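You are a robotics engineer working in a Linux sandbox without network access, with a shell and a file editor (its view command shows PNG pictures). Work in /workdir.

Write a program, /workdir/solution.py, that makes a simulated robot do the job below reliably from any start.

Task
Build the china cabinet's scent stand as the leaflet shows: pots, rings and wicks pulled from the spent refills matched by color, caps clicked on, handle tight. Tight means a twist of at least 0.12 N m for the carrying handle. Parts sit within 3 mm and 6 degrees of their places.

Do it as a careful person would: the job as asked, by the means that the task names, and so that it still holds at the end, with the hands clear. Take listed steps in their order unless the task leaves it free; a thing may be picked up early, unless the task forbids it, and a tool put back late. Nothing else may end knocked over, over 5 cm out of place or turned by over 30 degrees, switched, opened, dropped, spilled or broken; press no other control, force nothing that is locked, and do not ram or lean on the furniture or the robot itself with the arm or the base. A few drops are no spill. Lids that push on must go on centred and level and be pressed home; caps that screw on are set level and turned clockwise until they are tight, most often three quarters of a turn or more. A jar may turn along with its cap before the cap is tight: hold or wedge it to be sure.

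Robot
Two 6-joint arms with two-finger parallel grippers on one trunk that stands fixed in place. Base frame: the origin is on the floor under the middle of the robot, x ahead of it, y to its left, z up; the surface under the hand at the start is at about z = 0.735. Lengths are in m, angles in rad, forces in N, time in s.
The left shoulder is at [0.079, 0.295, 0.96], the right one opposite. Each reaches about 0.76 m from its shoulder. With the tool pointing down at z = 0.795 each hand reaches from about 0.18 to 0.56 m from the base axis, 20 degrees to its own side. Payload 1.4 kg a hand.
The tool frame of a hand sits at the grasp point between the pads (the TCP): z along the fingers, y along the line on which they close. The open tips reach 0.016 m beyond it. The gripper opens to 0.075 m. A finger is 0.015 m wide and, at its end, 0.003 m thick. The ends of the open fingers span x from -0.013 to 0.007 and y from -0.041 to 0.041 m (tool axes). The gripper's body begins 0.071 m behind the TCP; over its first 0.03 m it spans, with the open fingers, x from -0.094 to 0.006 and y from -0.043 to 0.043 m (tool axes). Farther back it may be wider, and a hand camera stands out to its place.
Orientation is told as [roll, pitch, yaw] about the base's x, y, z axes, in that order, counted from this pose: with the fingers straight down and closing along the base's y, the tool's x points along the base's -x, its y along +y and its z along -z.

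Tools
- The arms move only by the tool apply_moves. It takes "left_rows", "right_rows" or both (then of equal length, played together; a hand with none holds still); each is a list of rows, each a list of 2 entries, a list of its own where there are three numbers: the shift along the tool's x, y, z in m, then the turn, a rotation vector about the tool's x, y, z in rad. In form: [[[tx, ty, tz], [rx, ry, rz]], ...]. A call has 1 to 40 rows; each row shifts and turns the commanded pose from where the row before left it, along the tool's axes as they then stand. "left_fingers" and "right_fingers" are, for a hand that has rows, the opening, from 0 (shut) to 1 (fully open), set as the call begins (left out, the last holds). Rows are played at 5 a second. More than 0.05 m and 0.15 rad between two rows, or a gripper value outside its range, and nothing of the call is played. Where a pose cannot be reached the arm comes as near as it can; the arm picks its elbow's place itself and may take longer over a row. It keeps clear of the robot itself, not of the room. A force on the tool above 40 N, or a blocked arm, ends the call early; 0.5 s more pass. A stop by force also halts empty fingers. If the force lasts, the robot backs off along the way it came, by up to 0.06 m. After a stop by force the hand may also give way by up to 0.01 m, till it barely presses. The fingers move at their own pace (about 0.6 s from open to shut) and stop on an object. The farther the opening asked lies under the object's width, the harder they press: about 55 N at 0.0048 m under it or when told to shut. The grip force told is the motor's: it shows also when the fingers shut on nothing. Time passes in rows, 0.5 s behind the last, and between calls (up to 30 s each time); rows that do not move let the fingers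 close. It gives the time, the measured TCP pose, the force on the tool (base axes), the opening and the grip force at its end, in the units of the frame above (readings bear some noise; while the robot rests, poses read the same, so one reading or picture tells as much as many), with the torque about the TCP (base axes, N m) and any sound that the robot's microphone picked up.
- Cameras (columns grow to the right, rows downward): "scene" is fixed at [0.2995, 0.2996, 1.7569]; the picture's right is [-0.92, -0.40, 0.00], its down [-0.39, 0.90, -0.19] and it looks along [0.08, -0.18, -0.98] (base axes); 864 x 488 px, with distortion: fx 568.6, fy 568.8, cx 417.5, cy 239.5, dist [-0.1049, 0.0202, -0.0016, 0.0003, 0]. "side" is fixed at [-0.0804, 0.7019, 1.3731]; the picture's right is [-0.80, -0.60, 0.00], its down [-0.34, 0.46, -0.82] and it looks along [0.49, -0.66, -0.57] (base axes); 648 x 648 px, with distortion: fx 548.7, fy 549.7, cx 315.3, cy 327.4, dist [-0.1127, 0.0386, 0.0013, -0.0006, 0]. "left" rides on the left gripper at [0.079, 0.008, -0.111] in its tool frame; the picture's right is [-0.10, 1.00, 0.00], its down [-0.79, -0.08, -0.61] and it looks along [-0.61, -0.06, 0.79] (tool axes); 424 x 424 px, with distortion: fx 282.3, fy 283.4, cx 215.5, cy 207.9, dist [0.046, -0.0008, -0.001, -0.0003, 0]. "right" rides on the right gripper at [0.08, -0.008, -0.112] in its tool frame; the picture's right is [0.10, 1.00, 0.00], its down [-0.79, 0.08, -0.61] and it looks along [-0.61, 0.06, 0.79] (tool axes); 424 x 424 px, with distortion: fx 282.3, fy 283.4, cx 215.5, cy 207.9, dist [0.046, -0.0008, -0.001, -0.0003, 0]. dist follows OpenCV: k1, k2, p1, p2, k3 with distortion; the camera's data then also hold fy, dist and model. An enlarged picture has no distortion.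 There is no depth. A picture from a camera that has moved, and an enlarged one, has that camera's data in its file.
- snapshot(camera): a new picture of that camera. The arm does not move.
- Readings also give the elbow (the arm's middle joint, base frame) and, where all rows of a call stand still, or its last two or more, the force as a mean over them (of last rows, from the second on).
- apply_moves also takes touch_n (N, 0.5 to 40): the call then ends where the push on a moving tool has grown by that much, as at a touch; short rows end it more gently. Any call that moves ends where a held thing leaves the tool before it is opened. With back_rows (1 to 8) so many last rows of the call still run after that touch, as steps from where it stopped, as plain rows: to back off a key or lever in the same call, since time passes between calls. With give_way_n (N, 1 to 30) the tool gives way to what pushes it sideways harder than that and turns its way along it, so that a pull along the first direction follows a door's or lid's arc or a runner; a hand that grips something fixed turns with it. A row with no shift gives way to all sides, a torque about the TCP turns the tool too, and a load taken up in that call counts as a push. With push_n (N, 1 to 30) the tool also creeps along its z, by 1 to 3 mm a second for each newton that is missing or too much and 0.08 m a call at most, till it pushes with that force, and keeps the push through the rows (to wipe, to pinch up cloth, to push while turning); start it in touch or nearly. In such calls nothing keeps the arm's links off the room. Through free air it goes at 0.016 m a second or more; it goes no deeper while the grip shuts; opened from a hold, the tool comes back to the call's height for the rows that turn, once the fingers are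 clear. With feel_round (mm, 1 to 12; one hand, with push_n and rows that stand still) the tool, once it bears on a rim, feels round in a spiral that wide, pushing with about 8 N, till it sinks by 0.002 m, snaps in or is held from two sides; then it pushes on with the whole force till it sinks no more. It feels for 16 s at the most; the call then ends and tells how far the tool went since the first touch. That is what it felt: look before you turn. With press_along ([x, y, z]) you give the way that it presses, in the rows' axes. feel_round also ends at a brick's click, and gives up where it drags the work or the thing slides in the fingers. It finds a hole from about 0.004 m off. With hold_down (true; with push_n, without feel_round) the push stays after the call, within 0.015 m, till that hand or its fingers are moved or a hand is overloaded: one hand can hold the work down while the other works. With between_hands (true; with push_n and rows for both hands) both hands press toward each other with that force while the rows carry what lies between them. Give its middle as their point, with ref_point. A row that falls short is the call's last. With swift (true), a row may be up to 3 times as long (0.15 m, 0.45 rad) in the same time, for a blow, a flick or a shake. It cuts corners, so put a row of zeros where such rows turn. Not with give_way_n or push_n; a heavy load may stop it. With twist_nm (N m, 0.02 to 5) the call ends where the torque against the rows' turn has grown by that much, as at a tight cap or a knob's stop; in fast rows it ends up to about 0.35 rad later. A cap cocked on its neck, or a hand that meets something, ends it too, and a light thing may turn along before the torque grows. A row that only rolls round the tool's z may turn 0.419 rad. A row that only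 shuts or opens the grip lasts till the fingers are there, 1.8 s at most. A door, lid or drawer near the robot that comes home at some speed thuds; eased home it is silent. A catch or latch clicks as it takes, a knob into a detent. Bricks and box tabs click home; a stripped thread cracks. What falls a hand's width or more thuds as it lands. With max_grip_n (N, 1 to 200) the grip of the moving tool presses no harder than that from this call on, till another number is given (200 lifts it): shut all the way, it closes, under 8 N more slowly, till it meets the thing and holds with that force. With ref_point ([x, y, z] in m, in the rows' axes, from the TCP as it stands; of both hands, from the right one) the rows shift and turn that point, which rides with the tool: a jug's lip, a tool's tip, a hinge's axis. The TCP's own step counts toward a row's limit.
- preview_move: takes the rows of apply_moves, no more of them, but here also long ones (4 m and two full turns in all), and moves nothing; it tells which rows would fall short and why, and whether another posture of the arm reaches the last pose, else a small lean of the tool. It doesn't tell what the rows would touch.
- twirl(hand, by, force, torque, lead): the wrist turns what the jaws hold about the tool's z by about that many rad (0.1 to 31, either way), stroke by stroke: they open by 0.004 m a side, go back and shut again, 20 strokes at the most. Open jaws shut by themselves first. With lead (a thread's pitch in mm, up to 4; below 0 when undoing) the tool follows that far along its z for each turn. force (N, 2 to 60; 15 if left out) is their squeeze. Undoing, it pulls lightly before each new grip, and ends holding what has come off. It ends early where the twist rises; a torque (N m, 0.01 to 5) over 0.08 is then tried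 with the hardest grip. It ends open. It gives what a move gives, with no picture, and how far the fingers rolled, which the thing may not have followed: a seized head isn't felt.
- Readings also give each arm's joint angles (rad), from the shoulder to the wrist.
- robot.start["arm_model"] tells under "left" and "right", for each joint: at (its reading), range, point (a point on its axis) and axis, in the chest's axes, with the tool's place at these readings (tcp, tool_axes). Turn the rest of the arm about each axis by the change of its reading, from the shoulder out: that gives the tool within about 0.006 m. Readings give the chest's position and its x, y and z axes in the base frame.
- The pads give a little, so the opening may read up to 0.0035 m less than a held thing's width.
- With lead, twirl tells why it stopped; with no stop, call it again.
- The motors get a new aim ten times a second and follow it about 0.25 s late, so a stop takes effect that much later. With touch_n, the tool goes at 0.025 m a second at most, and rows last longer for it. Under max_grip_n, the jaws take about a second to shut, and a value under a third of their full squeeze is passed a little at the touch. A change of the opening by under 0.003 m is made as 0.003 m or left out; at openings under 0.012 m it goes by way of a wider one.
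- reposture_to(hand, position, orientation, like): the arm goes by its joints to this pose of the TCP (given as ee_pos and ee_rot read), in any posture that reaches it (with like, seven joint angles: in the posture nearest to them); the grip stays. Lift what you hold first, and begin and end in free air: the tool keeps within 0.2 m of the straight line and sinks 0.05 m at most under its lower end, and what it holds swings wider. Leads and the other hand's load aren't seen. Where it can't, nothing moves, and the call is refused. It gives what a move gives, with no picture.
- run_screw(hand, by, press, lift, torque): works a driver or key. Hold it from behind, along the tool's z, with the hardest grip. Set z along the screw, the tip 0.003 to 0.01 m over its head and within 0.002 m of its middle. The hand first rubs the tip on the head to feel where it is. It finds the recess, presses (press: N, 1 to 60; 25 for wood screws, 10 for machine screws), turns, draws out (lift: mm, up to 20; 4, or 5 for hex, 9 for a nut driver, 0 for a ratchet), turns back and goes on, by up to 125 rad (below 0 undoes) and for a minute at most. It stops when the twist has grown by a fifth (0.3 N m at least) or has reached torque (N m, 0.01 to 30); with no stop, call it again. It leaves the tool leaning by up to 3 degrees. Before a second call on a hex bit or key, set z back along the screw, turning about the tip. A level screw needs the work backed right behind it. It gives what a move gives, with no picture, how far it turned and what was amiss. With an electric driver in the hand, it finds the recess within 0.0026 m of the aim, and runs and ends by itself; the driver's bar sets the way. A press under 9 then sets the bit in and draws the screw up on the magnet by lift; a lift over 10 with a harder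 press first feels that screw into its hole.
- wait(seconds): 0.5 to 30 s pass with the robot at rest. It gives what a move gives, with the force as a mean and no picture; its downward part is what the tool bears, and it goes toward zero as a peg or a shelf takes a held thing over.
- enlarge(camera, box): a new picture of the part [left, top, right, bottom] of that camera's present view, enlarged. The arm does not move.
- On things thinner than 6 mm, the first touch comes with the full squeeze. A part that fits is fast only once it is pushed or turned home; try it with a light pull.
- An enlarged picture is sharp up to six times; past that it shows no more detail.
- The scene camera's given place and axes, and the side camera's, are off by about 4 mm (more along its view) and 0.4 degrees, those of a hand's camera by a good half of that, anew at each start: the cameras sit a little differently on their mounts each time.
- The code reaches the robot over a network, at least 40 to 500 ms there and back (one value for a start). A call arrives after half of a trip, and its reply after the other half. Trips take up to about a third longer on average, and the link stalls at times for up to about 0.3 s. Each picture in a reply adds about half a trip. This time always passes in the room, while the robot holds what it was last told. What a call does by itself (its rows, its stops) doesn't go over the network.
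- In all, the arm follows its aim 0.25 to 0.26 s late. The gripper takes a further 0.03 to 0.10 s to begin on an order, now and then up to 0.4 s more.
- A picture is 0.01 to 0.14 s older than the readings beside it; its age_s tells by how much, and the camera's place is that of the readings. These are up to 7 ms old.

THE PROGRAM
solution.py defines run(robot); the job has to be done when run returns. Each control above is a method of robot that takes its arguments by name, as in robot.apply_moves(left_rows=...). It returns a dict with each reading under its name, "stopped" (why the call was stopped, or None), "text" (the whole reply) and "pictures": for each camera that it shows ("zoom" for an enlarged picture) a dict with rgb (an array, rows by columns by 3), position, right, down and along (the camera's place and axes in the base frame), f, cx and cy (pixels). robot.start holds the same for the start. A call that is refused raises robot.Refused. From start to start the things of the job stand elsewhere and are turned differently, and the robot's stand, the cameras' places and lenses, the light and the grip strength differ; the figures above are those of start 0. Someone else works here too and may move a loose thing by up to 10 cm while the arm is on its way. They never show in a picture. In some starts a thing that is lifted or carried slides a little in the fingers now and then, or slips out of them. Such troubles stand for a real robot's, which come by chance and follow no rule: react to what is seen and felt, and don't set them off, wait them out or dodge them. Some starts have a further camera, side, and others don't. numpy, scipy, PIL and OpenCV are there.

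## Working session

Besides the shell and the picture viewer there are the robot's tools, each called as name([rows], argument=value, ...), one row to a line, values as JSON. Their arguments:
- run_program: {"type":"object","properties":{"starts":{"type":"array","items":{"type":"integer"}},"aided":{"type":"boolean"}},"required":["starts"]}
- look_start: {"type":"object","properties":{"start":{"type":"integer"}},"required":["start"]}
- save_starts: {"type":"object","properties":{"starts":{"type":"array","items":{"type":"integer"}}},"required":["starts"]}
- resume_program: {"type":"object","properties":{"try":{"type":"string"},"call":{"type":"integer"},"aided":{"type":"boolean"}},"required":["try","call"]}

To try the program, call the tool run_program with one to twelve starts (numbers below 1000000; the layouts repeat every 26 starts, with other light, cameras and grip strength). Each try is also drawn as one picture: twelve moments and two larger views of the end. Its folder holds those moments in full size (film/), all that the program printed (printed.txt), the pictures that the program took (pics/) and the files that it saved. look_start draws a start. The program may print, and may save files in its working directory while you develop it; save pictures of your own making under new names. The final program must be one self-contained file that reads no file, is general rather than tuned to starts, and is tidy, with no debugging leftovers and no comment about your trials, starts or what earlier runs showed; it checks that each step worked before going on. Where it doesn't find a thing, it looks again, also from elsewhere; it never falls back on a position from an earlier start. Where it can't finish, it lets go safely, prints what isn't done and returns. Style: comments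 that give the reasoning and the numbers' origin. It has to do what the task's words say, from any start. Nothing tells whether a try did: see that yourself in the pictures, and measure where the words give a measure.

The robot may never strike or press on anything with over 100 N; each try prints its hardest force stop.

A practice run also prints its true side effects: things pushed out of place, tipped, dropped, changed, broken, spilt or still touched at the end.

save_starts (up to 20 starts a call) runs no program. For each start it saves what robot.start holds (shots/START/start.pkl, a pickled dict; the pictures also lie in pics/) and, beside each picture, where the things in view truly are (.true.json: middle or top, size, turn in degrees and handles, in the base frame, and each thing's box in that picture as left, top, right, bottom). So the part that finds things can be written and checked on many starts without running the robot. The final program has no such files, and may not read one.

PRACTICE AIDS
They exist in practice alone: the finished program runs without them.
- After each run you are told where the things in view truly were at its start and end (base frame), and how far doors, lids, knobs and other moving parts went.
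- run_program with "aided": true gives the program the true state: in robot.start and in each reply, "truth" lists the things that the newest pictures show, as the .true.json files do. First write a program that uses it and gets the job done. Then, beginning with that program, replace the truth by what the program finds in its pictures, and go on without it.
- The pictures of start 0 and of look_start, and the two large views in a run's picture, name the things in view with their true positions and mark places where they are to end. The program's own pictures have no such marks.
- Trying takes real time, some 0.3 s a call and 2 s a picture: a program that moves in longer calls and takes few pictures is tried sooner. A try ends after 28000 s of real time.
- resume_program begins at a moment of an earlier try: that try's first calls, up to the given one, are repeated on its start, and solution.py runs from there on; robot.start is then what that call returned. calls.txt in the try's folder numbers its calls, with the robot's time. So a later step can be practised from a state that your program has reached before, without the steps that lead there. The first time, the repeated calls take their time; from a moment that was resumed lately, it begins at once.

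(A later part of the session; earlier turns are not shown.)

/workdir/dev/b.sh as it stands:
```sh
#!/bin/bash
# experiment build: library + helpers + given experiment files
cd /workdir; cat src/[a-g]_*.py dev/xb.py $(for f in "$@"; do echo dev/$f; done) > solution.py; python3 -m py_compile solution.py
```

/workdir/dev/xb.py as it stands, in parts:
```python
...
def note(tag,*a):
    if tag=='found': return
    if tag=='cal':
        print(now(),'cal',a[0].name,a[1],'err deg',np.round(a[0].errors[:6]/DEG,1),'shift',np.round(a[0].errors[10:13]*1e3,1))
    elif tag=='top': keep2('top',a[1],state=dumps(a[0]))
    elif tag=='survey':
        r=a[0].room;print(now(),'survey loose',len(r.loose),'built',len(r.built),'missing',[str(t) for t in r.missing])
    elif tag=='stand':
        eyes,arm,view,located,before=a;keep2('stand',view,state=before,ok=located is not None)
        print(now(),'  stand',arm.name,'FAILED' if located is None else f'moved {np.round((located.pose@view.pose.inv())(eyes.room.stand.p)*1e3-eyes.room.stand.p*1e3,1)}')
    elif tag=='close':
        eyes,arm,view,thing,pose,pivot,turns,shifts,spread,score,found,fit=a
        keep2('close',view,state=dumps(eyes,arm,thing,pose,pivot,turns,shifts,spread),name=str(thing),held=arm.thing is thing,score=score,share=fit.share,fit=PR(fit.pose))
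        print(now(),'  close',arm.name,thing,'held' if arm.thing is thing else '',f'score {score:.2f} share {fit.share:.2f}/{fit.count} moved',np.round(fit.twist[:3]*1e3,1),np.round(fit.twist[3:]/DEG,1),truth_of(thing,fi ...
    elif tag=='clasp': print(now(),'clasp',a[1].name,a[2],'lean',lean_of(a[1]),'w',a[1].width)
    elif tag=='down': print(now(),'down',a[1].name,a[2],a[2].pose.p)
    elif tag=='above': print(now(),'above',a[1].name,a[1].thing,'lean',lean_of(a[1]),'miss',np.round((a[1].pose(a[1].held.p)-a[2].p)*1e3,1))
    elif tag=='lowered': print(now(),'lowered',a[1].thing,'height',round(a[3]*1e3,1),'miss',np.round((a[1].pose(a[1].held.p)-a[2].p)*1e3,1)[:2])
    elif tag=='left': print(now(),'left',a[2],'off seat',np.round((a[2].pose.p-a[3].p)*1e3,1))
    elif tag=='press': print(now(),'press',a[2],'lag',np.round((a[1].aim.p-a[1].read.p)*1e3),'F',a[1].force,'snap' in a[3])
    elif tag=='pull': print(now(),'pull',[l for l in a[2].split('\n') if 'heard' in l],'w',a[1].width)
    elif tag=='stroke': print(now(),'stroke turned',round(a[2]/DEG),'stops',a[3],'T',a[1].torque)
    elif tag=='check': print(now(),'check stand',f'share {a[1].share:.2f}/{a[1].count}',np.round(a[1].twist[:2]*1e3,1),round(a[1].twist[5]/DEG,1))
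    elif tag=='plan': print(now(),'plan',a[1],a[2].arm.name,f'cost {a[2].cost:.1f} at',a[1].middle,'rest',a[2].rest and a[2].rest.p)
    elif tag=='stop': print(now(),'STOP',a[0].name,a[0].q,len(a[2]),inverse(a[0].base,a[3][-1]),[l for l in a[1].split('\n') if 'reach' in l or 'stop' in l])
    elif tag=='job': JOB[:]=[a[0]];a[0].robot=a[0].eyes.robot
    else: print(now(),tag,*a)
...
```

```bash
cd /workdir; sed -i "s/note('pull', self, arm, arm.reply\[\"text\"\])/note('pull', self, arm)/; s/note('press', None, arm, force, arm.reply\[\"text\"\])/note('press', None, arm, force)/" src/g_job.py; sed -i "s/'snap' in a\[3\])/'snap' in a[1].reply['text'])/; s/for l in a\[2\].split('\\\\n') if 'heard' in l/for l in a[1].reply['text'].split('\\\\n') if 'heard' in l/" dev/xb.py; grep -n -E "tag=='(pull|press)'" dev/xb.py | cut -c1-200; OMP_NUM_THREADS=1 timeout 450 python3 dev/mock.py all 2 17 2>&1 | tail -4 | cut -c1-400; python3 dev/tidy.py | tail -1; python3 -m py_compile solution.py
```

```text
105:    elif tag=='press': print(now(),'press',a[2],'lag',np.round((a[1].aim.p-a[1].read.p)*1e3),'F',a[1].force,'snap' in a[1].reply['text'])
106:    elif tag=='pull': print(now(),'pull',[l for l in a[1].reply['text'].split('\n') if 'heard' in l],'w',a[1].width)
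2 sim 894 calls 439 cpu 21 r:pot20 r:pot20 r:pot20 l:pot20 l:ref27 r:ref60 l:emp57 v r:ref20 l:ref60 r:emp50 v l:ref20 r:ref60 l:emp50 v r:ref20 l:ref60 r:emp50 v l:cap10 _ l:cap38 v l:cap20 P14/34N l:cap32 _ l:cap50 v r:cap20 P14/38N r:cap50 v r:cap10 P6/39N r:cap32 _ r:cap10 _ r:cap50 v r:cap10 P7/45N r:han27 s180
17 sim 856 calls 413 cpu 18 l:pot20 l:pot20 l:pot20 l:pot20 l:ref20 r:ref60 l:emp50 v l:ref20 r:ref60 l:emp50 v l:ref20 r:ref60 l:emp50 v r:ref20 l:ref60 r:emp50 v l:cap50 v l:cap10 P6/39N r:cap50 v l:cap10 P6/36N l:cap10 _ r:cap50 v l:cap10 P7/48N r:cap10 _ r:cap50 v l:cap10 P7/43N l:han27 s180
2286 lines; over 120: 0 max 120
```

run_program(starts=[132,135,147,151,153,141,149,130])

```text
start 132: the program ran to its end; ended at 1187 s after 803 calls; force stops 0; side effects: none; picture: runs/036_start132/film.png
truly, at the start (base frame, m): yellow scent pot middle [0.372, -0.186, 0.773], turned -166.0 degrees; yellow wick middle [0.365, 0.182, 0.788], turned -99.0 degrees; purple scent pot middle [0.358, 0.083, 0.773], turned 73.0 degrees; purple wick middle [0.365, -0.288, 0.788], turned -93.0 degrees; red scent pot middle [0.435, -0.198, 0.773], turned -90.0 degrees; red wick middle [0.44, 0.277, 0.788], turned -87.0 degrees; green scent pot middle [0.438, 0.073, 0.773], turned -18.0 degrees; green wick middle [0.44, -0.383, 0.788], turned -81.0 degrees; pierced cap middle [0.47, 0.136, 0.759], turned -96.0 degrees; pierced cap middle [0.635, -0.127, 0.751], turned 95.0 degrees; pierced cap middle [0.576, 0.176, 0.759], turned -105.0 degrees; pierced cap middle [0.596, -0.265, 0.759], turned 174.0 degrees; carrying handle middle [0.565, -0.053, 0.808], turned 0.0 degrees; lilac refill bottle middle [0.365, -0.288, 0.773], turned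 -93.0 degrees; pine refill bottle middle [0.44, -0.383, 0.773], turned -81.0 degrees; cherry refill bottle middle [0.44, 0.277, 0.773], turned -87.0 degrees
truly, at the end (base frame, m): yellow scent pot middle [0.473, -0.009, 0.789], turned -153.0 degrees; yellow wick middle [0.472, -0.009, 0.807], turned -105.0 degrees; purple scent pot middle [0.473, -0.095, 0.789], turned 49.0 degrees; purple wick middle [0.472, -0.096, 0.807], turned -65.0 degrees; red scent pot middle [0.387, -0.009, 0.789], turned -54.0 degrees; red wick middle [0.387, -0.009, 0.807], turned -124.0 degrees; green scent pot middle [0.387, -0.096, 0.789], turned -31.0 degrees; green wick middle [0.387, -0.095, 0.807], turned -31.0 degrees; pierced cap middle [0.473, -0.009, 0.832], turned 150.0 degrees; pierced cap middle [0.387, -0.096, 0.832], turned -30.0 degrees; pierced cap middle [0.473, -0.095, 0.832], turned 60.0 degrees; pierced cap middle [0.387, -0.009, 0.832], turned -24.0 degrees; carrying handle middle [0.43, -0.053, 0.827], turned 97.0 degrees; lilac refill bottle middle [0.366, -0.288, 0.773], turned -94.0 degrees; pine refill bottle middle [0.441, -0.382, 0.773], turned -83.0 degrees; cherry refill bottle middle [0.443, 0.277, 0.773], turned -87.0 degrees
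The scent stand is built.

start 135: the program ran to its end; ended at 1722 s after 827 calls; force stops 0; side effects: none; picture: runs/036_start135/film.png
truly, at the start (base frame, m): yellow scent pot middle [0.368, -0.119, 0.773], turned 162.0 degrees; yellow wick middle [0.365, 0.282, 0.788], turned -99.0 degrees; purple scent pot middle [0.337, 0.189, 0.773], turned 101.0 degrees; purple wick middle [0.365, -0.188, 0.788], turned -93.0 degrees; red scent pot middle [0.473, -0.069, 0.773], turned -84.0 degrees; red wick middle [0.44, 0.377, 0.788], turned -87.0 degrees; green scent pot middle [0.434, 0.17, 0.773], turned 146.0 degrees; green wick middle [0.44, -0.283, 0.788], turned -81.0 degrees; pierced cap middle [0.497, 0.189, 0.759], turned 103.0 degrees; pierced cap middle [0.606, -0.034, 0.759], turned 100.0 degrees; pierced cap middle [0.58, 0.276, 0.759], turned 156.0 degrees; pierced cap middle [0.552, -0.176, 0.759], turned -153.0 degrees; carrying handle middle [0.565, 0.047, 0.808], turned 0.0 degrees; lilac refill bottle middle [0.365, -0.188, 0.773], turned -93.0 degrees; pine refill bottle middle [0.44, -0.283, 0.773], turned -81.0 degrees; lemon refill bottle middle [0.365, 0.282, 0.773], turned -99.0 degrees
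truly, at the end (base frame, m): yellow scent pot middle [0.474, 0.089, 0.789], turned -174.0 degrees; yellow wick middle [0.473, 0.09, 0.807], turned -125.0 degrees; purple scent pot middle [0.474, 0.004, 0.789], turned 89.0 degrees; purple wick middle [0.473, 0.004, 0.807], turned -80.0 degrees; red scent pot middle [0.388, 0.088, 0.789], turned -73.0 degrees; red wick middle [0.387, 0.088, 0.807], turned -150.0 degrees; green scent pot middle [0.387, 0.003, 0.789], turned 134.0 degrees; pierced cap middle [0.474, 0.089, 0.832], turned 162.0 degrees; pierced cap middle [0.387, 0.003, 0.832], turned 0.0 degrees; pierced cap middle [0.388, 0.088, 0.832], turned 24.0 degrees; pierced cap middle [0.474, 0.004, 0.832], turned 42.0 degrees; carrying handle middle [0.431, 0.046, 0.827], turned 60.0 degrees; lemon refill bottle middle [0.365, 0.282, 0.773], turned -102.0 degrees; cherry refill bottle middle [0.441, 0.376, 0.773], turned -90.0 degrees; pine refill bottle middle [0.443, -0.282, 0.773], turned -82.0 degrees; lilac refill bottle middle [0.365, -0.187, 0.773], turned -93.0 degrees
Setback: the cap is not where it was.
The scent stand is built.

start 147: the program ran to its end; ended at 1397 s after 775 calls; force stops 0; side effects: none; picture: runs/036_start147/film.png
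truly, at the start (base frame, m): yellow scent pot middle [0.331, -0.076, 0.773], turned -173.0 degrees; yellow wick middle [0.365, 0.332, 0.788], turned -99.0 degrees; purple scent pot middle [0.32, 0.229, 0.773], turned 127.0 degrees; purple wick middle [0.365, -0.138, 0.788], turned -93.0 degrees; red scent pot middle [0.435, -0.048, 0.773], turned -90.0 degrees; red wick middle [0.44, 0.427, 0.788], turned -87.0 degrees; green scent pot middle [0.435, 0.242, 0.773], turned -90.0 degrees; green wick middle [0.44, -0.233, 0.788], turned -81.0 degrees; pierced cap middle [0.491, 0.28, 0.759], turned -157.0 degrees; pierced cap middle [0.492, -0.053, 0.759], turned -146.0 degrees; pierced cap middle [0.559, 0.314, 0.759], turned 13.0 degrees; pierced cap middle [0.504, -0.163, 0.759], turned -147.0 degrees; carrying handle middle [0.565, 0.097, 0.808], turned 0.0 degrees; lilac refill bottle middle [0.365, -0.138, 0.773], turned -93.0 degrees; lemon refill bottle middle [0.365, 0.332, 0.773], turned -99.0 degrees; cherry refill bottle middle [0.44, 0.427, 0.773], turned -87.0 degrees
truly, at the end (base frame, m): yellow scent pot middle [0.474, 0.136, 0.789], turned -138.0 degrees; yellow wick middle [0.475, 0.137, 0.807], turned -139.0 degrees; purple scent pot middle [0.471, 0.051, 0.789], turned 100.0 degrees; purple wick middle [0.471, 0.052, 0.807], turned -66.0 degrees; red scent pot middle [0.388, 0.139, 0.789], turned -80.0 degrees; red wick middle [0.387, 0.139, 0.807], turned -140.0 degrees; green scent pot middle [0.385, 0.054, 0.789], turned -116.0 degrees; green wick middle [0.385, 0.054, 0.807], turned -47.0 degrees; pierced cap middle [0.474, 0.136, 0.832], turned 94.0 degrees; pierced cap middle [0.388, 0.139, 0.832], turned 94.0 degrees; pierced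 cap middle [0.385, 0.054, 0.832], turned 148.0 degrees; pierced cap middle [0.471, 0.051, 0.832], turned 166.0 degrees; carrying handle middle [0.429, 0.095, 0.827], turned 77.0 degrees; lemon refill bottle middle [0.366, 0.331, 0.773], turned -98.0 degrees; cherry refill bottle middle [0.443, 0.426, 0.773], turned -87.0 degrees; pine refill bottle middle [0.44, -0.231, 0.773], turned -84.0 degrees
The scent stand is built.

start 151: the program ran to its end; ended at 1257 s after 785 calls; force stops 0; side effects: none; picture: runs/036_start151/film.png
truly, at the start (base frame, m): yellow scent pot middle [0.294, -0.018, 0.773], turned 68.0 degrees; yellow wick middle [0.365, 0.332, 0.788], turned -99.0 degrees; purple scent pot middle [0.3, 0.265, 0.773], turned -134.0 degrees; purple wick middle [0.365, -0.138, 0.788], turned -93.0 degrees; red scent pot middle [0.47, -0.068, 0.773], turned -61.0 degrees; red wick middle [0.44, 0.427, 0.788], turned -87.0 degrees; green scent pot middle [0.408, 0.237, 0.773], turned -141.0 degrees; green wick middle [0.44, -0.233, 0.788], turned -81.0 degrees; pierced cap middle [0.495, 0.262, 0.759], turned -8.0 degrees; pierced cap middle [0.571, -0.003, 0.759], turned -12.0 degrees; pierced cap middle [0.578, 0.332, 0.759], turned 163.0 degrees; pierced cap middle [0.531, -0.172, 0.759], turned 135.0 degrees; carrying handle middle [0.565, 0.097, 0.808], turned 0.0 degrees; lemon refill bottle middle [0.365, 0.332, 0.773], turned -99.0 degrees; cherry refill bottle middle [0.44, 0.427, 0.773], turned -87.0 degrees; pine refill bottle middle [0.44, -0.233, 0.773], turned -81.0 degrees
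truly, at the end (base frame, m): yellow scent pot middle [0.474, 0.139, 0.789], turned 104.0 degrees; yellow wick middle [0.474, 0.14, 0.807], turned -133.0 degrees; purple scent pot middle [0.473, 0.053, 0.789], turned -111.0 degrees; purple wick middle [0.473, 0.053, 0.807], turned -65.0 degrees; red scent pot middle [0.388, 0.139, 0.789], turned -37.0 degrees; red wick middle [0.388, 0.139, 0.807], turned -127.0 degrees; green scent pot middle [0.388, 0.054, 0.789], turned -166.0 degrees; green wick middle [0.389, 0.054, 0.807], turned -49.0 degrees; pierced cap middle [0.474, 0.139, 0.832], turned -168.0 degrees; pierced cap middle [0.388, 0.054, 0.832], turned 84.0 degrees; pierced cap middle [0.388, 0.139, 0.832], turned 78.0 degrees; pierced cap middle [0.473, 0.053, 0.832], turned 66.0 degrees; carrying handle middle [0.43, 0.097, 0.827], turned 78.0 degrees; lemon refill bottle middle [0.368, 0.333, 0.773], turned -103.0 degrees; cherry refill bottle middle [0.44, 0.428, 0.773], turned -90.0 degrees; pine refill bottle middle [0.441, -0.232, 0.773], turned -82.0 degrees
Setback: the cap is not where it was.
The scent stand is built.

start 153: the program ran to its end; ended at 1761 s after 1077 calls; force stops 0; side effects: none; picture: runs/036_start153/film.png
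truly, at the start (base frame, m): yellow scent pot middle [0.307, 0.037, 0.773], turned 21.0 degrees; yellow wick middle [0.365, 0.332, 0.788], turned -99.0 degrees; purple scent pot middle [0.349, 0.253, 0.773], turned -99.0 degrees; purple wick middle [0.365, -0.138, 0.788], turned -93.0 degrees; red scent pot middle [0.435, -0.048, 0.773], turned -90.0 degrees; red wick middle [0.44, 0.427, 0.788], turned -87.0 degrees; green scent pot middle [0.436, 0.222, 0.773], turned -159.0 degrees; green wick middle [0.44, -0.233, 0.788], turned -81.0 degrees; pierced cap middle [0.606, 0.288, 0.759], turned 53.0 degrees; pierced cap middle [0.554, 0.023, 0.759], turned -111.0 degrees; pierced cap middle [0.604, 0.337, 0.759], turned 171.0 degrees; pierced cap middle [0.46, -0.109, 0.759], turned -100.0 degrees; carrying handle middle [0.565, 0.097, 0.808], turned 0.0 degrees; lemon refill bottle middle [0.365, 0.332, 0.773], turned -99.0 degrees; marble scent stand middle [0.43, 0.097, 0.758], turned -90.0 degrees; grey baize board middle [0.45, 0.097, 0.745], turned -90.0 degrees
truly, at the end (base frame, m): yellow scent pot middle [0.478, 0.14, 0.789], turned 42.0 degrees; yellow wick middle [0.478, 0.141, 0.807], turned -129.0 degrees; purple scent pot middle [0.474, 0.054, 0.789], turned -127.0 degrees; purple wick middle [0.473, 0.054, 0.807], turned -47.0 degrees; red scent pot middle [0.392, 0.144, 0.789], turned -81.0 degrees; red wick middle [0.391, 0.143, 0.807], turned -143.0 degrees; green scent pot middle [0.387, 0.058, 0.789], turned 173.0 degrees; green wick middle [0.388, 0.058, 0.807], turned -53.0 degrees; pierced cap middle [0.474, 0.054, 0.832], turned 74.0 degrees; pierced cap middle [0.387, 0.058, 0.832], turned 51.0 degrees; pierced cap middle [0.392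, 0.144, 0.832], turned 93.0 degrees; pierced cap middle [0.478, 0.14, 0.832], turned -27.0 degrees; carrying handle middle [0.433, 0.099, 0.827], turned -125.0 degrees; lemon refill bottle middle [0.368, 0.332, 0.773], turned -102.0 degrees; cherry refill bottle middle [0.446, 0.427, 0.773], turned -91.0 degrees; pine refill bottle middle [0.443, -0.232, 0.773], turned -82.0 degrees
Setback: the cap is not where it was.
Setback: the cap is not where it was.
Setback: the cap is not where it was.
Setback: the handle does not go in.
Setback: the fingers miss the handle.
Setback: no clear way for the left arm.
Setback: no clear way for the left arm.
Setback: the fingers miss the handle.
The scent stand is built.

start 141: the program ran to its end; ended at 1177 s after 747 calls; force stops 0; side effects: none; picture: runs/036_start141/film.png
truly, at the start (base frame, m): yellow scent pot middle [0.319, -0.052, 0.773], turned 56.0 degrees; yellow wick middle [0.365, 0.332, 0.788], turned -99.0 degrees; purple scent pot middle [0.363, 0.24, 0.773], turned 77.0 degrees; purple wick middle [0.365, -0.138, 0.788], turned -93.0 degrees; red scent pot middle [0.443, -0.023, 0.773], turned -30.0 degrees; red wick middle [0.44, 0.427, 0.788], turned -87.0 degrees; green scent pot middle [0.462, 0.282, 0.773], turned 43.0 degrees; green wick middle [0.44, -0.233, 0.788], turned -81.0 degrees; pierced cap middle [0.606, 0.265, 0.759], turned 45.0 degrees; pierced cap middle [0.607, -0.052, 0.759], turned 38.0 degrees; pierced cap middle [0.601, 0.35, 0.759], turned 99.0 degrees; pierced cap middle [0.588, -0.11, 0.759], turned 159.0 degrees; carrying handle middle [0.565, 0.097, 0.808], turned 0.0 degrees; lilac refill bottle middle [0.365, -0.138, 0.773], turned -93.0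 degrees; lemon refill bottle middle [0.365, 0.332, 0.773], turned -99.0 degrees; marble scent stand middle [0.43, 0.097, 0.758], turned -90.0 degrees
truly, at the end (base frame, m): yellow scent pot middle [0.474, 0.139, 0.789], turned 93.0 degrees; yellow wick middle [0.474, 0.139, 0.807], turned -149.0 degrees; purple scent pot middle [0.473, 0.053, 0.789], turned 53.0 degrees; purple wick middle [0.472, 0.053, 0.807], turned -60.0 degrees; red scent pot middle [0.388, 0.141, 0.789], turned -18.0 degrees; red wick middle [0.387, 0.141, 0.807], turned -135.0 degrees; green scent pot middle [0.387, 0.054, 0.789], turned 6.0 degrees; pierced cap middle [0.473, 0.053, 0.832], turned 71.0 degrees; pierced cap middle [0.387, 0.054, 0.832], turned 71.0 degrees; pierced cap middle [0.474, 0.139, 0.832], turned -121.0 degrees; pierced cap middle [0.388, 0.141, 0.832], turned 53.0 degrees; carrying handle middle [0.43, 0.097, 0.827], turned 85.0 degrees; lemon refill bottle middle [0.367, 0.333, 0.773], turned -100.0 degrees; cherry refill bottle middle [0.442, 0.427, 0.773], turned -87.0 degrees; pine refill bottle middle [0.441, -0.231, 0.773], turned -82.0 degrees; lilac refill bottle middle [0.367, -0.141, 0.773], turned -88.0 degrees
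The scent stand is built.

start 149: the program ran to its end; ended at 1626 s after 790 calls; force stops 0; side effects: none; picture: runs/036_start149/film.png
truly, at the start (base frame, m): yellow scent pot middle [0.366, -0.032, 0.773], turned -173.0 degrees; yellow wick middle [0.415, 0.332, 0.788], turned -99.0 degrees; purple scent pot middle [0.367, 0.255, 0.773], turned -48.0 degrees; purple wick middle [0.415, -0.138, 0.788], turned -93.0 degrees; red scent pot middle [0.471, -0.063, 0.773], turned 5.0 degrees; red wick middle [0.49, 0.427, 0.788], turned -87.0 degrees; green scent pot middle [0.546, 0.217, 0.773], turned 106.0 degrees; green wick middle [0.49, -0.233, 0.788], turned -81.0 degrees; pierced cap middle [0.725, 0.188, 0.751], turned 116.0 degrees; pierced cap middle [0.614, -0.068, 0.759], turned -145.0 degrees; pierced cap middle [0.567, 0.283, 0.759], turned 158.0 degrees; pierced cap middle [0.629, -0.171, 0.759], turned -41.0 degrees; carrying handle middle [0.615, 0.097, 0.808], turned 0.0 degrees; lilac refill bottle middle [0.415, -0.138, 0.773], turned -93.0 degrees; lemon refill bottle middle [0.415, 0.332, 0.773], turned -99.0 degrees; cherry refill bottle middle [0.49, 0.427, 0.773], turned -87.0 degrees
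truly, at the end (base frame, m): yellow scent pot middle [0.524, 0.14, 0.789], turned -149.0 degrees; yellow wick middle [0.524, 0.141, 0.807], turned -129.0 degrees; purple scent pot middle [0.522, 0.054, 0.789], turned -61.0 degrees; purple wick middle [0.522, 0.054, 0.807], turned -69.0 degrees; red scent pot middle [0.438, 0.14, 0.789], turned 28.0 degrees; red wick middle [0.437, 0.141, 0.807], turned -155.0 degrees; green scent pot middle [0.438, 0.054, 0.789], turned 82.0 degrees; green wick middle [0.437, 0.054, 0.807], turned -30.0 degrees; pierced cap middle [0.438, 0.054, 0.832], turned 108.0 degrees; pierced cap middle [0.438, 0.14, 0.832], turned -84.0 degrees; pierced cap middle [0.524, 0.14, 0.832], turned 83.0 degrees; pierced cap middle [0.522, 0.054, 0.832], turned -97.0 degrees; carrying handle middle [0.48, 0.097, 0.827], turned 66.0 degrees; lemon refill bottle middle [0.417, 0.334, 0.773], turned -103.0 degrees; cherry refill bottle middle [0.492, 0.427, 0.773], turned -90.0 degrees; pine refill bottle middle [0.491, -0.232, 0.773], turned -72.0 degrees
The scent stand is built.

start 130: the program ran to its end; ended at 1187 s after 783 calls; force stops 0; side effects: none; picture: runs/036_start130/film.png
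truly, at the start (base frame, m): yellow scent pot middle [0.294, -0.001, 0.773], turned -42.0 degrees; yellow wick middle [0.365, 0.382, 0.788], turned -99.0 degrees; purple scent pot middle [0.35, 0.292, 0.773], turned -90.0 degrees; purple wick middle [0.365, -0.088, 0.788], turned -93.0 degrees; red scent pot middle [0.404, 0.016, 0.773], turned -54.0 degrees; red wick middle [0.44, 0.477, 0.788], turned -87.0 degrees; green scent pot middle [0.417, 0.305, 0.773], turned 102.0 degrees; green wick middle [0.44, -0.183, 0.788], turned -81.0 degrees; pierced cap middle [0.497, 0.281, 0.759], turned 100.0 degrees; pierced cap middle [0.505, -0.007, 0.759], turned -8.0 degrees; pierced cap middle [0.541, 0.37, 0.759], turned -106.0 degrees; pierced cap middle [0.476, -0.076, 0.759], turned 26.0 degrees; carrying handle middle [0.565, 0.147, 0.808], turned 0.0 degrees; lilac refill bottle middle [0.365, -0.088, 0.773], turned -93.0 degrees; pine refill bottle middle [0.44, -0.183, 0.773], turned -81.0 degrees; lemon refill bottle middle [0.365, 0.382, 0.773], turned -99.0 degrees
truly, at the end (base frame, m): yellow scent pot middle [0.473, 0.191, 0.789], turned -6.0 degrees; yellow wick middle [0.473, 0.192, 0.807], turned -123.0 degrees; purple scent pot middle [0.473, 0.104, 0.789], turned -114.0 degrees; purple wick middle [0.472, 0.104, 0.807], turned -73.0 degrees; red scent pot middle [0.387, 0.191, 0.789], turned -42.0 degrees; red wick middle [0.386, 0.19, 0.807], turned -135.0 degrees; green scent pot middle [0.388, 0.105, 0.789], turned 67.0 degrees; green wick middle [0.388, 0.105, 0.807], turned -68.0 degrees; pierced cap middle [0.473, 0.191, 0.832], turned 162.0 degrees; pierced cap middle [0.388, 0.105, 0.832], turned 126.0 degrees; pierced cap middle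 [0.387, 0.191, 0.832], turned 150.0 degrees; pierced cap middle [0.473, 0.104, 0.832], turned 24.0 degrees; carrying handle middle [0.43, 0.147, 0.827], turned 79.0 degrees; lemon refill bottle middle [0.367, 0.38, 0.773], turned -99.0 degrees; cherry refill bottle middle [0.442, 0.478, 0.773], turned -87.0 degrees; pine refill bottle middle [0.442, -0.181, 0.773], turned -83.0 degrees
The scent stand is built.
```

View /workdir/runs/036_start153/film.png

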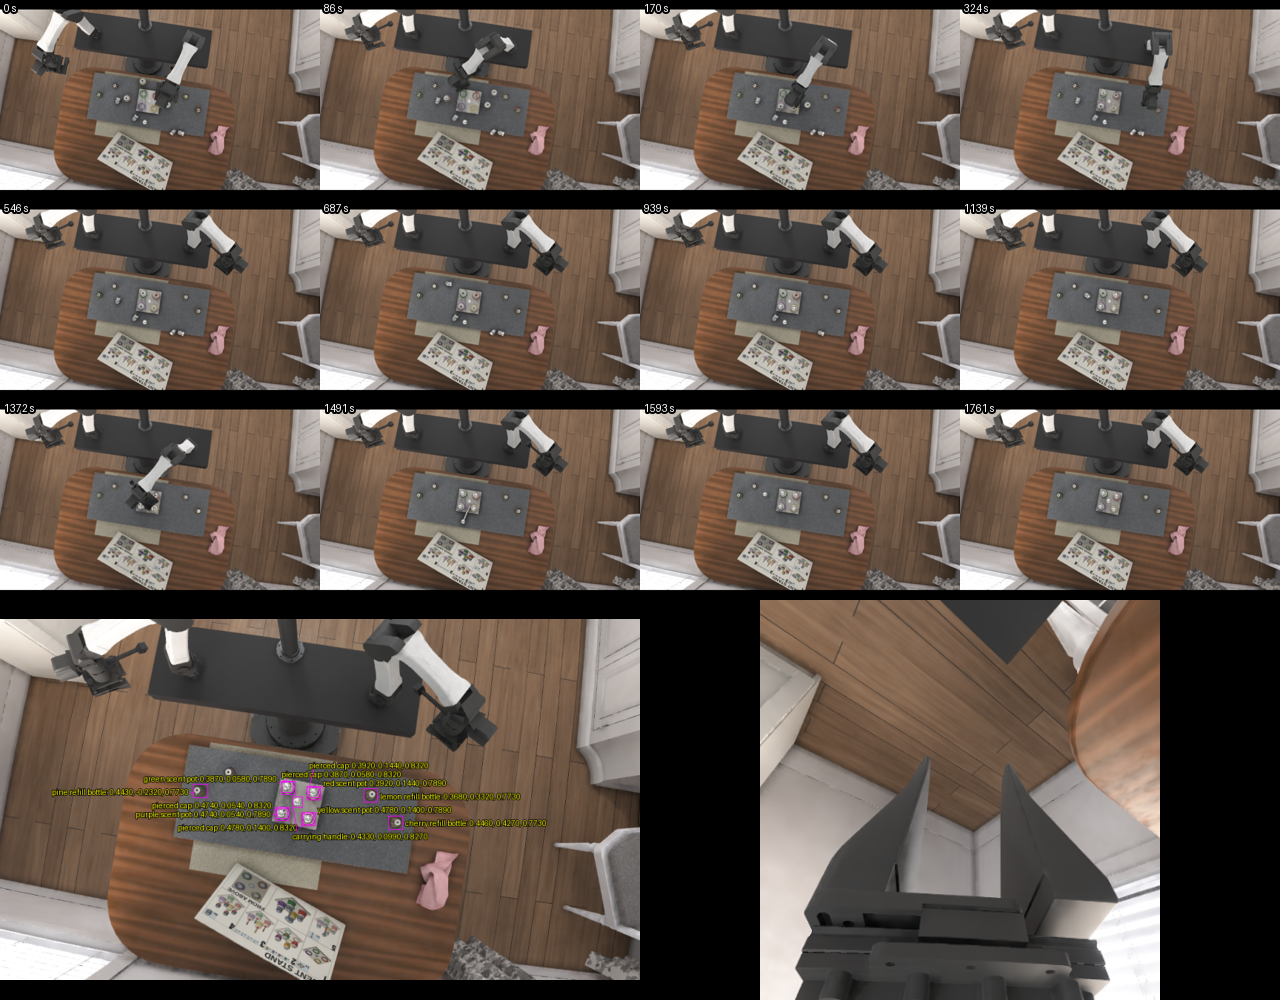

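```bash
cd /workdir; ls runs/036_start153 runs/036_start153/film; ls runs/036_start153/pics | wc -l; ls runs/036_start153/pics | tail -4; sed -n '1,3p' runs/036_start153/calls.txt | cut -c1-200; grep -n -i -E "twist|stop" runs/036_start153/calls.txt | cut -c1-220 | tail -30
```

```text
runs/036_start153:
calls.txt
film
film.png
pics
printed.txt
solution.py

runs/036_start153/film:
00_0s.png
01_86s.png
02_170s.png
03_324s.png
04_546s.png
05_687s.png
06_939s.png
07_1139s.png
08_1372s.png
09_1491s.png
10_1593s.png
11_1761s.png
638
981_zoom.json
981_zoom.png
983_left.json
983_left.png
1 3.1 s apply_moves
2 6.0 s apply_moves
3 6.2 s snapshot
```

```bash
cd /workdir; awk '$2>1325 && $2<1490{printf "%s:%s:%s ", $1,int($2),substr($4,1,3)}' runs/036_start153/calls.txt; echo; ls runs/036_start153/pics | grep png | sort -n | awk -F_ '$1>855{printf "%s ",$0}'; cat dev/mont.py
```

```text
807:1325:sna 808:1326:app 809:1327:app 810:1328:app 811:1329:app 812:1330:app 813:1331:app 814:1331:enl 815:1333:app 816:1333:sna 817:1334:app 818:1335:app 819:1336:app 820:1337:app 821:1338:app 822:1339:app 823:1340:app 824:1341:app 825:1342:app 826:1342:enl 827:1344:app 828:1344:sna 829:1345:app 830:1346:app 831:1347:app 832:1348:app 833:1349:app 834:1350:app 835:1351:app 836:1352:app 837:1353:app 838:1353:app 839:1355:app 840:1355:enl 841:1356:app 842:1357:sna 843:1358:app 844:1359:app 845:1360:app 846:1361:app 847:1361:app 848:1362:app 849:1363:app 850:1364:app 851:1365:app 852:1366:app 853:1368:app 854:1368:enl 855:1369:app 856:1369:sna 857:1371:app 858:1371:app 859:1372:app 860:1373:app 861:1374:app 862:1375:app 863:1376:app 864:1377:app 865:1378:app 866:1379:app 867:1380:app 868:1381:enl 869:1382:app 870:1382:sna 871:1383:app 872:1384:app 873:1385:app 874:1386:app 875:1387:app 876:1388:app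 877:1389:app 878:1390:app 879:1391:app 880:1392:app 881:1394:app 882:1395:wai 883:1396:app 884:1397:app 885:1403:app 886:1403:sna 887:1403:enl 888:1404:enl 889:1404:enl 890:1404:enl 891:1413:app 892:1413:sna 893:1413:enl 894:1415:app 895:1415:sna 896:1416:app 897:1417:app 898:1418:app 899:1419:app 900:1420:app 901:1421:app 902:1422:app 903:1423:app 904:1424:app 905:1425:app 906:1426:app 907:1426:enl 908:1428:app 909:1428:sna 910:1429:app 911:1430:app 912:1431:app 913:1432:app 914:1433:app 915:1434:app 916:1435:app 917:1436:app 918:1437:app 919:1438:app 920:1438:enl 921:1440:app 922:1440:sna 923:1441:app 924:1442:app 925:1443:app 926:1444:app 927:1445:app 928:1446:app 929:1447:app 930:1447:app 931:1448:app 932:1449:app 933:1451:app 934:1451:enl 935:1452:app 936:1452:sna 937:1454:app 938:1455:app 939:1456:app 940:1457:app 941:1458:app 942:1458:app 943:1459:app 944:1460:app 945:1461:app 946:1462:app 947:1468:app 948:1469:app 949:1475:app 950:1476:app 951:1477:wai 952:1479:app 953:1483:wai 954:1484:app 
860_zoom.png 862_left.png 872_zoom.png 874_left.png 886_zoom.png 888_left.png 900_zoom.png 902_left.png 915_zoom.png 917_left.png 933_scene.png 934_zoom.png 935_zoom.png 936_zoom.png 937_zoom.png 939_left.png 940_zoom.png 942_left.png 954_zoom.png 956_left.png 967_zoom.png 969_left.png 981_zoom.png 983_left.png 1004_scene.png 1005_zoom.png 1006_zoom.png 1007_zoom.png 1008_zoom.png 1011_left.png 1021_scene.png 1022_zoom.png 1023_zoom.png 1024_zoom.png 1025_zoom.png 1028_zoom.png 1039_scene.png 1040_zoom.png 1041_zoom.png 1042_zoom.png 1043_zoom.png 1046_zoom.png 1047_zoom.png 1053_zoom.png 1059_scene.png 1060_zoom.png 1061_zoom.png 1062_zoom.png 1063_zoom.png 1066_zoom.png 1074_left.png 1075_zoom.png 1077_left.png 1122_scene.png 1123_zoom.png 1124_zoom.png 1125_zoom.png 1126_zoom.png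 import sys,cv2,numpy as np
def mont(files,out,cols,scale=1.0,label=True):
    ims=[cv2.imread(f) if isinstance(f,str) else f for f in files]
    ims=[cv2.resize(i,None,fx=scale,fy=scale,interpolation=cv2.INTER_AREA if scale<1 else cv2.INTER_CUBIC) for i in ims]
    h=max(i.shape[0] for i in ims);w=max(i.shape[1] for i in ims)
    rows=(len(ims)+cols-1)//cols
    M=np.zeros((h*rows,w*cols,3),np.uint8)
    for k,i in enumerate(ims):
        r,c=divmod(k,cols);M[r*h:r*h+i.shape[0],c*w:c*w+i.shape[1]]=i
        if label:
            t=files[k] if isinstance(files[k],str) else str(k)
            t=t.replace('/pics','').replace('.png','')[-26:]
            cv2.putText(M,t,(c*w+3,r*h+12),0,0.4,(0,255,255),1)
    cv2.imwrite(out,M)
if __name__=='__main__':
    mont(sys.argv[4:],sys.argv[1],int(sys.argv[2]),float(sys.argv[3]))
```

```bash
cd /workdir/runs/036_start153/pics; python3 /workdir/dev/mont.py /workdir/pics/m1.png 4 0.8 860_zoom.png 915_zoom.png 981_zoom.png 1075_zoom.png 862_left.png 917_left.png 983_left.png 1077_left.png
```

```text
(no output)
```

View /workdir/pics/m1.png

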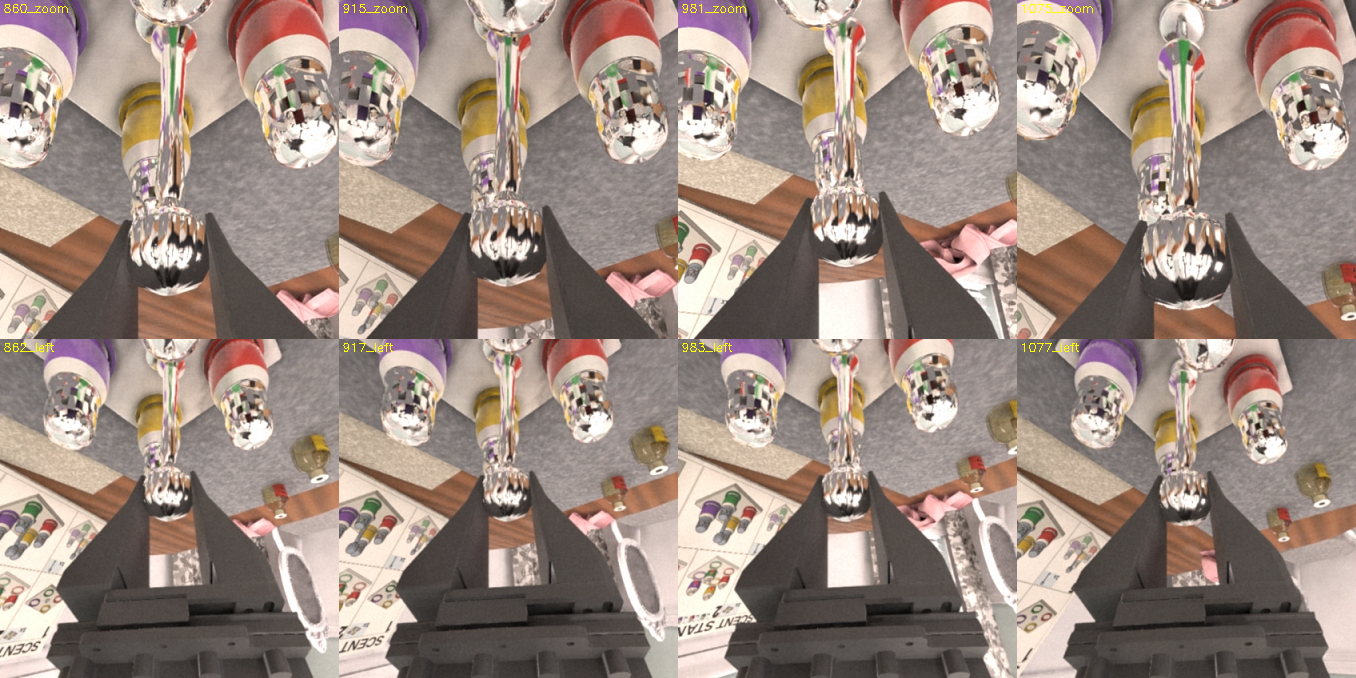

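```bash
cd /workdir; for d in runs/028_* runs/031_*; do echo "$(basename $d): $(grep -E 'above .* handle' $d/notes.txt | head -1 | sed 's/.*above//;s/miss.*//') h: $(grep -E 'lowered handle' $d/notes.txt | sed 's/.*height//' | tr '\n' ';') $(grep -E 'close .* handle held' $d/notes.txt | sed 's/.*score//;s/est-true.*tilt/tilt/;s/yaw.*//' | tail -1)"; done; for k in pot cap wick; do echo $k $(cat runs/028_*/notes.txt runs/031_*/notes.txt | grep -E "lowered.* $k" | sed 's/.*height //;s/ miss.*//' | sort -n | awk '{a[NR]=$1}END{print NR, a[1],a[int(NR/2)],a[int(NR*.95)],a[NR-1],a[NR]}'); done
```

```text
028_start104:  left handle lean 20  h:  0.2 miss [-1.4  0.4];  0.88 share 0.62/163 moved [-0.1  0.2  0.1] [0.4 0.1 0. ] tilt 0.4/1 
028_start105:  left handle lean 27  h:  -0.3 miss [ 1.7 -0.8];  0.87 share 0.65/160 moved [-0.1 -0.7 -0.3] [0.9 0.6 0. ] tilt 1.0/1 
028_start107:  left handle lean 27  h:  1.4 miss [-0.2  0.6];  0.88 share 0.63/161 moved [0.  0.  0.1] [ 0.5  0.5 -0. ] tilt 0.9/1 
028_start108:  right handle lean 30  h:  10.0 miss [1.5 1.1]; 9.4 miss [-0.   1.1]; 2.5 miss [-0.9 -0. ];  0.89 share 0.67/165 moved [-0. -0. -0.] [-0. -0. -0.] tilt 0.3/1 
028_start110:  left handle lean 26  h:  0.9 miss [-1.4 -2.2];  0.92 share 0.63/158 moved [-0.  -0.1 -0.1] [ 0.9 -0.3 -0. ] tilt 0.8/1 
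028_start115:  h:  
028_start117:  left handle lean 27  h:  0.8 miss [-1.4  0.2];  0.80 share 0.64/159 moved [ 0.  -0.   0.1] [ 1.1 -0.1 -0. ] tilt 1.5/2 
028_start126:  left handle lean 27  h:  -0.8 miss [ 1.  -0.5];  0.92 share 0.69/159 moved [0.4 0.5 1.1] [ 0.2 -0.7 -0. ] tilt 0.5/1 
031_start111:  left handle lean 20  h:  -1.1 miss [1.  1.6];  0.94 share 0.68/162 moved [0.1 0.4 0.6] [-0.3  0.3  0. ] tilt 0.2/1 
031_start112:  left handle lean 27  h:  0.2 miss [0.2 0.4];  0.89 share 0.60/163 moved [-0.2 -0.5 -0.6] [ 0.2  0.2 -0. ] tilt 0.6/1 
031_start113:  left handle lean 22  h:  -0.6 miss [0.5 0.7];  0.91 share 0.72/165 moved [-0.2  0.1 -0.6] [-0.8  1.   0. ] tilt 0.9/1 
031_start114:  left handle lean 20  h:  -0.2 miss [0.1 0.3];  0.87 share 0.73/167 moved [ 0.2 -0.4  0.1] [0.8 0.8 0. ] tilt 1.5/2 
031_start116:  left handle lean 20  h:  0.1 miss [-1.2  1.2];  0.91 share 0.75/167 moved [0.3 0.6 0.5] [ 0.3 -0.  -0. ] tilt 0.3/1 
031_start119:  left handle lean 20  h:  -1.2 miss [0.3 1.3];  0.91 share 0.77/168 moved [0.2 0.4 0.3] [ 0.3  0.2 -0. ] tilt 0.6/1 
031_start120:  left handle lean 20  h:  1.0 miss [ 0.7 -1.2];  0.93 share 0.72/164 moved [ 0.2 -0.2  0.1] [0.4 0.1 0. ] tilt 0.6/1 
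031_start122:  left handle lean 34  h:  -0.5 miss [0.6 2. ];  0.85 share 0.61/151 moved [-0.2 -0.2 -0.4] [-0.4  0.4 -0. ] tilt 1.1/0 
031_start123:  h:  
031_start124:  left handle lean 20  h:  1.1 miss [-1.8 -0.3];  0.86 share 0.60/166 moved [0.9 1.2 1.2] [-0.3 -0.4  0. ] tilt 0.5/1 
031_start128:  left handle lean 32  h:  0.6 miss [ 0.5 -0.4];  0.88 share 0.57/148 moved [-0.4 -1.1 -2.5] [ 0.9 -0.1 -0. ] tilt 1.1/1 
031_start129:  left handle lean 20  h:  0.0 miss [-0.   0.8];  0.89 share 0.68/167 moved [0.5 0.7 0.2] [0.1 0.2 0.1] tilt 0.6/1 
pot 84 -0.7 0.5 1.9 4.3 5.5
cap 89 0.6 2.3 8.6 9.9 10.1
wick 77 34.1 42.2 44.2 44.8 47.1
```

```bash
cd /workdir; cp solution.py dev/final_a.py; cp -r src src_v6; cat dev/full.py; dev/b.sh full.py
```

```text
def main(robot): run_job(robot)
```

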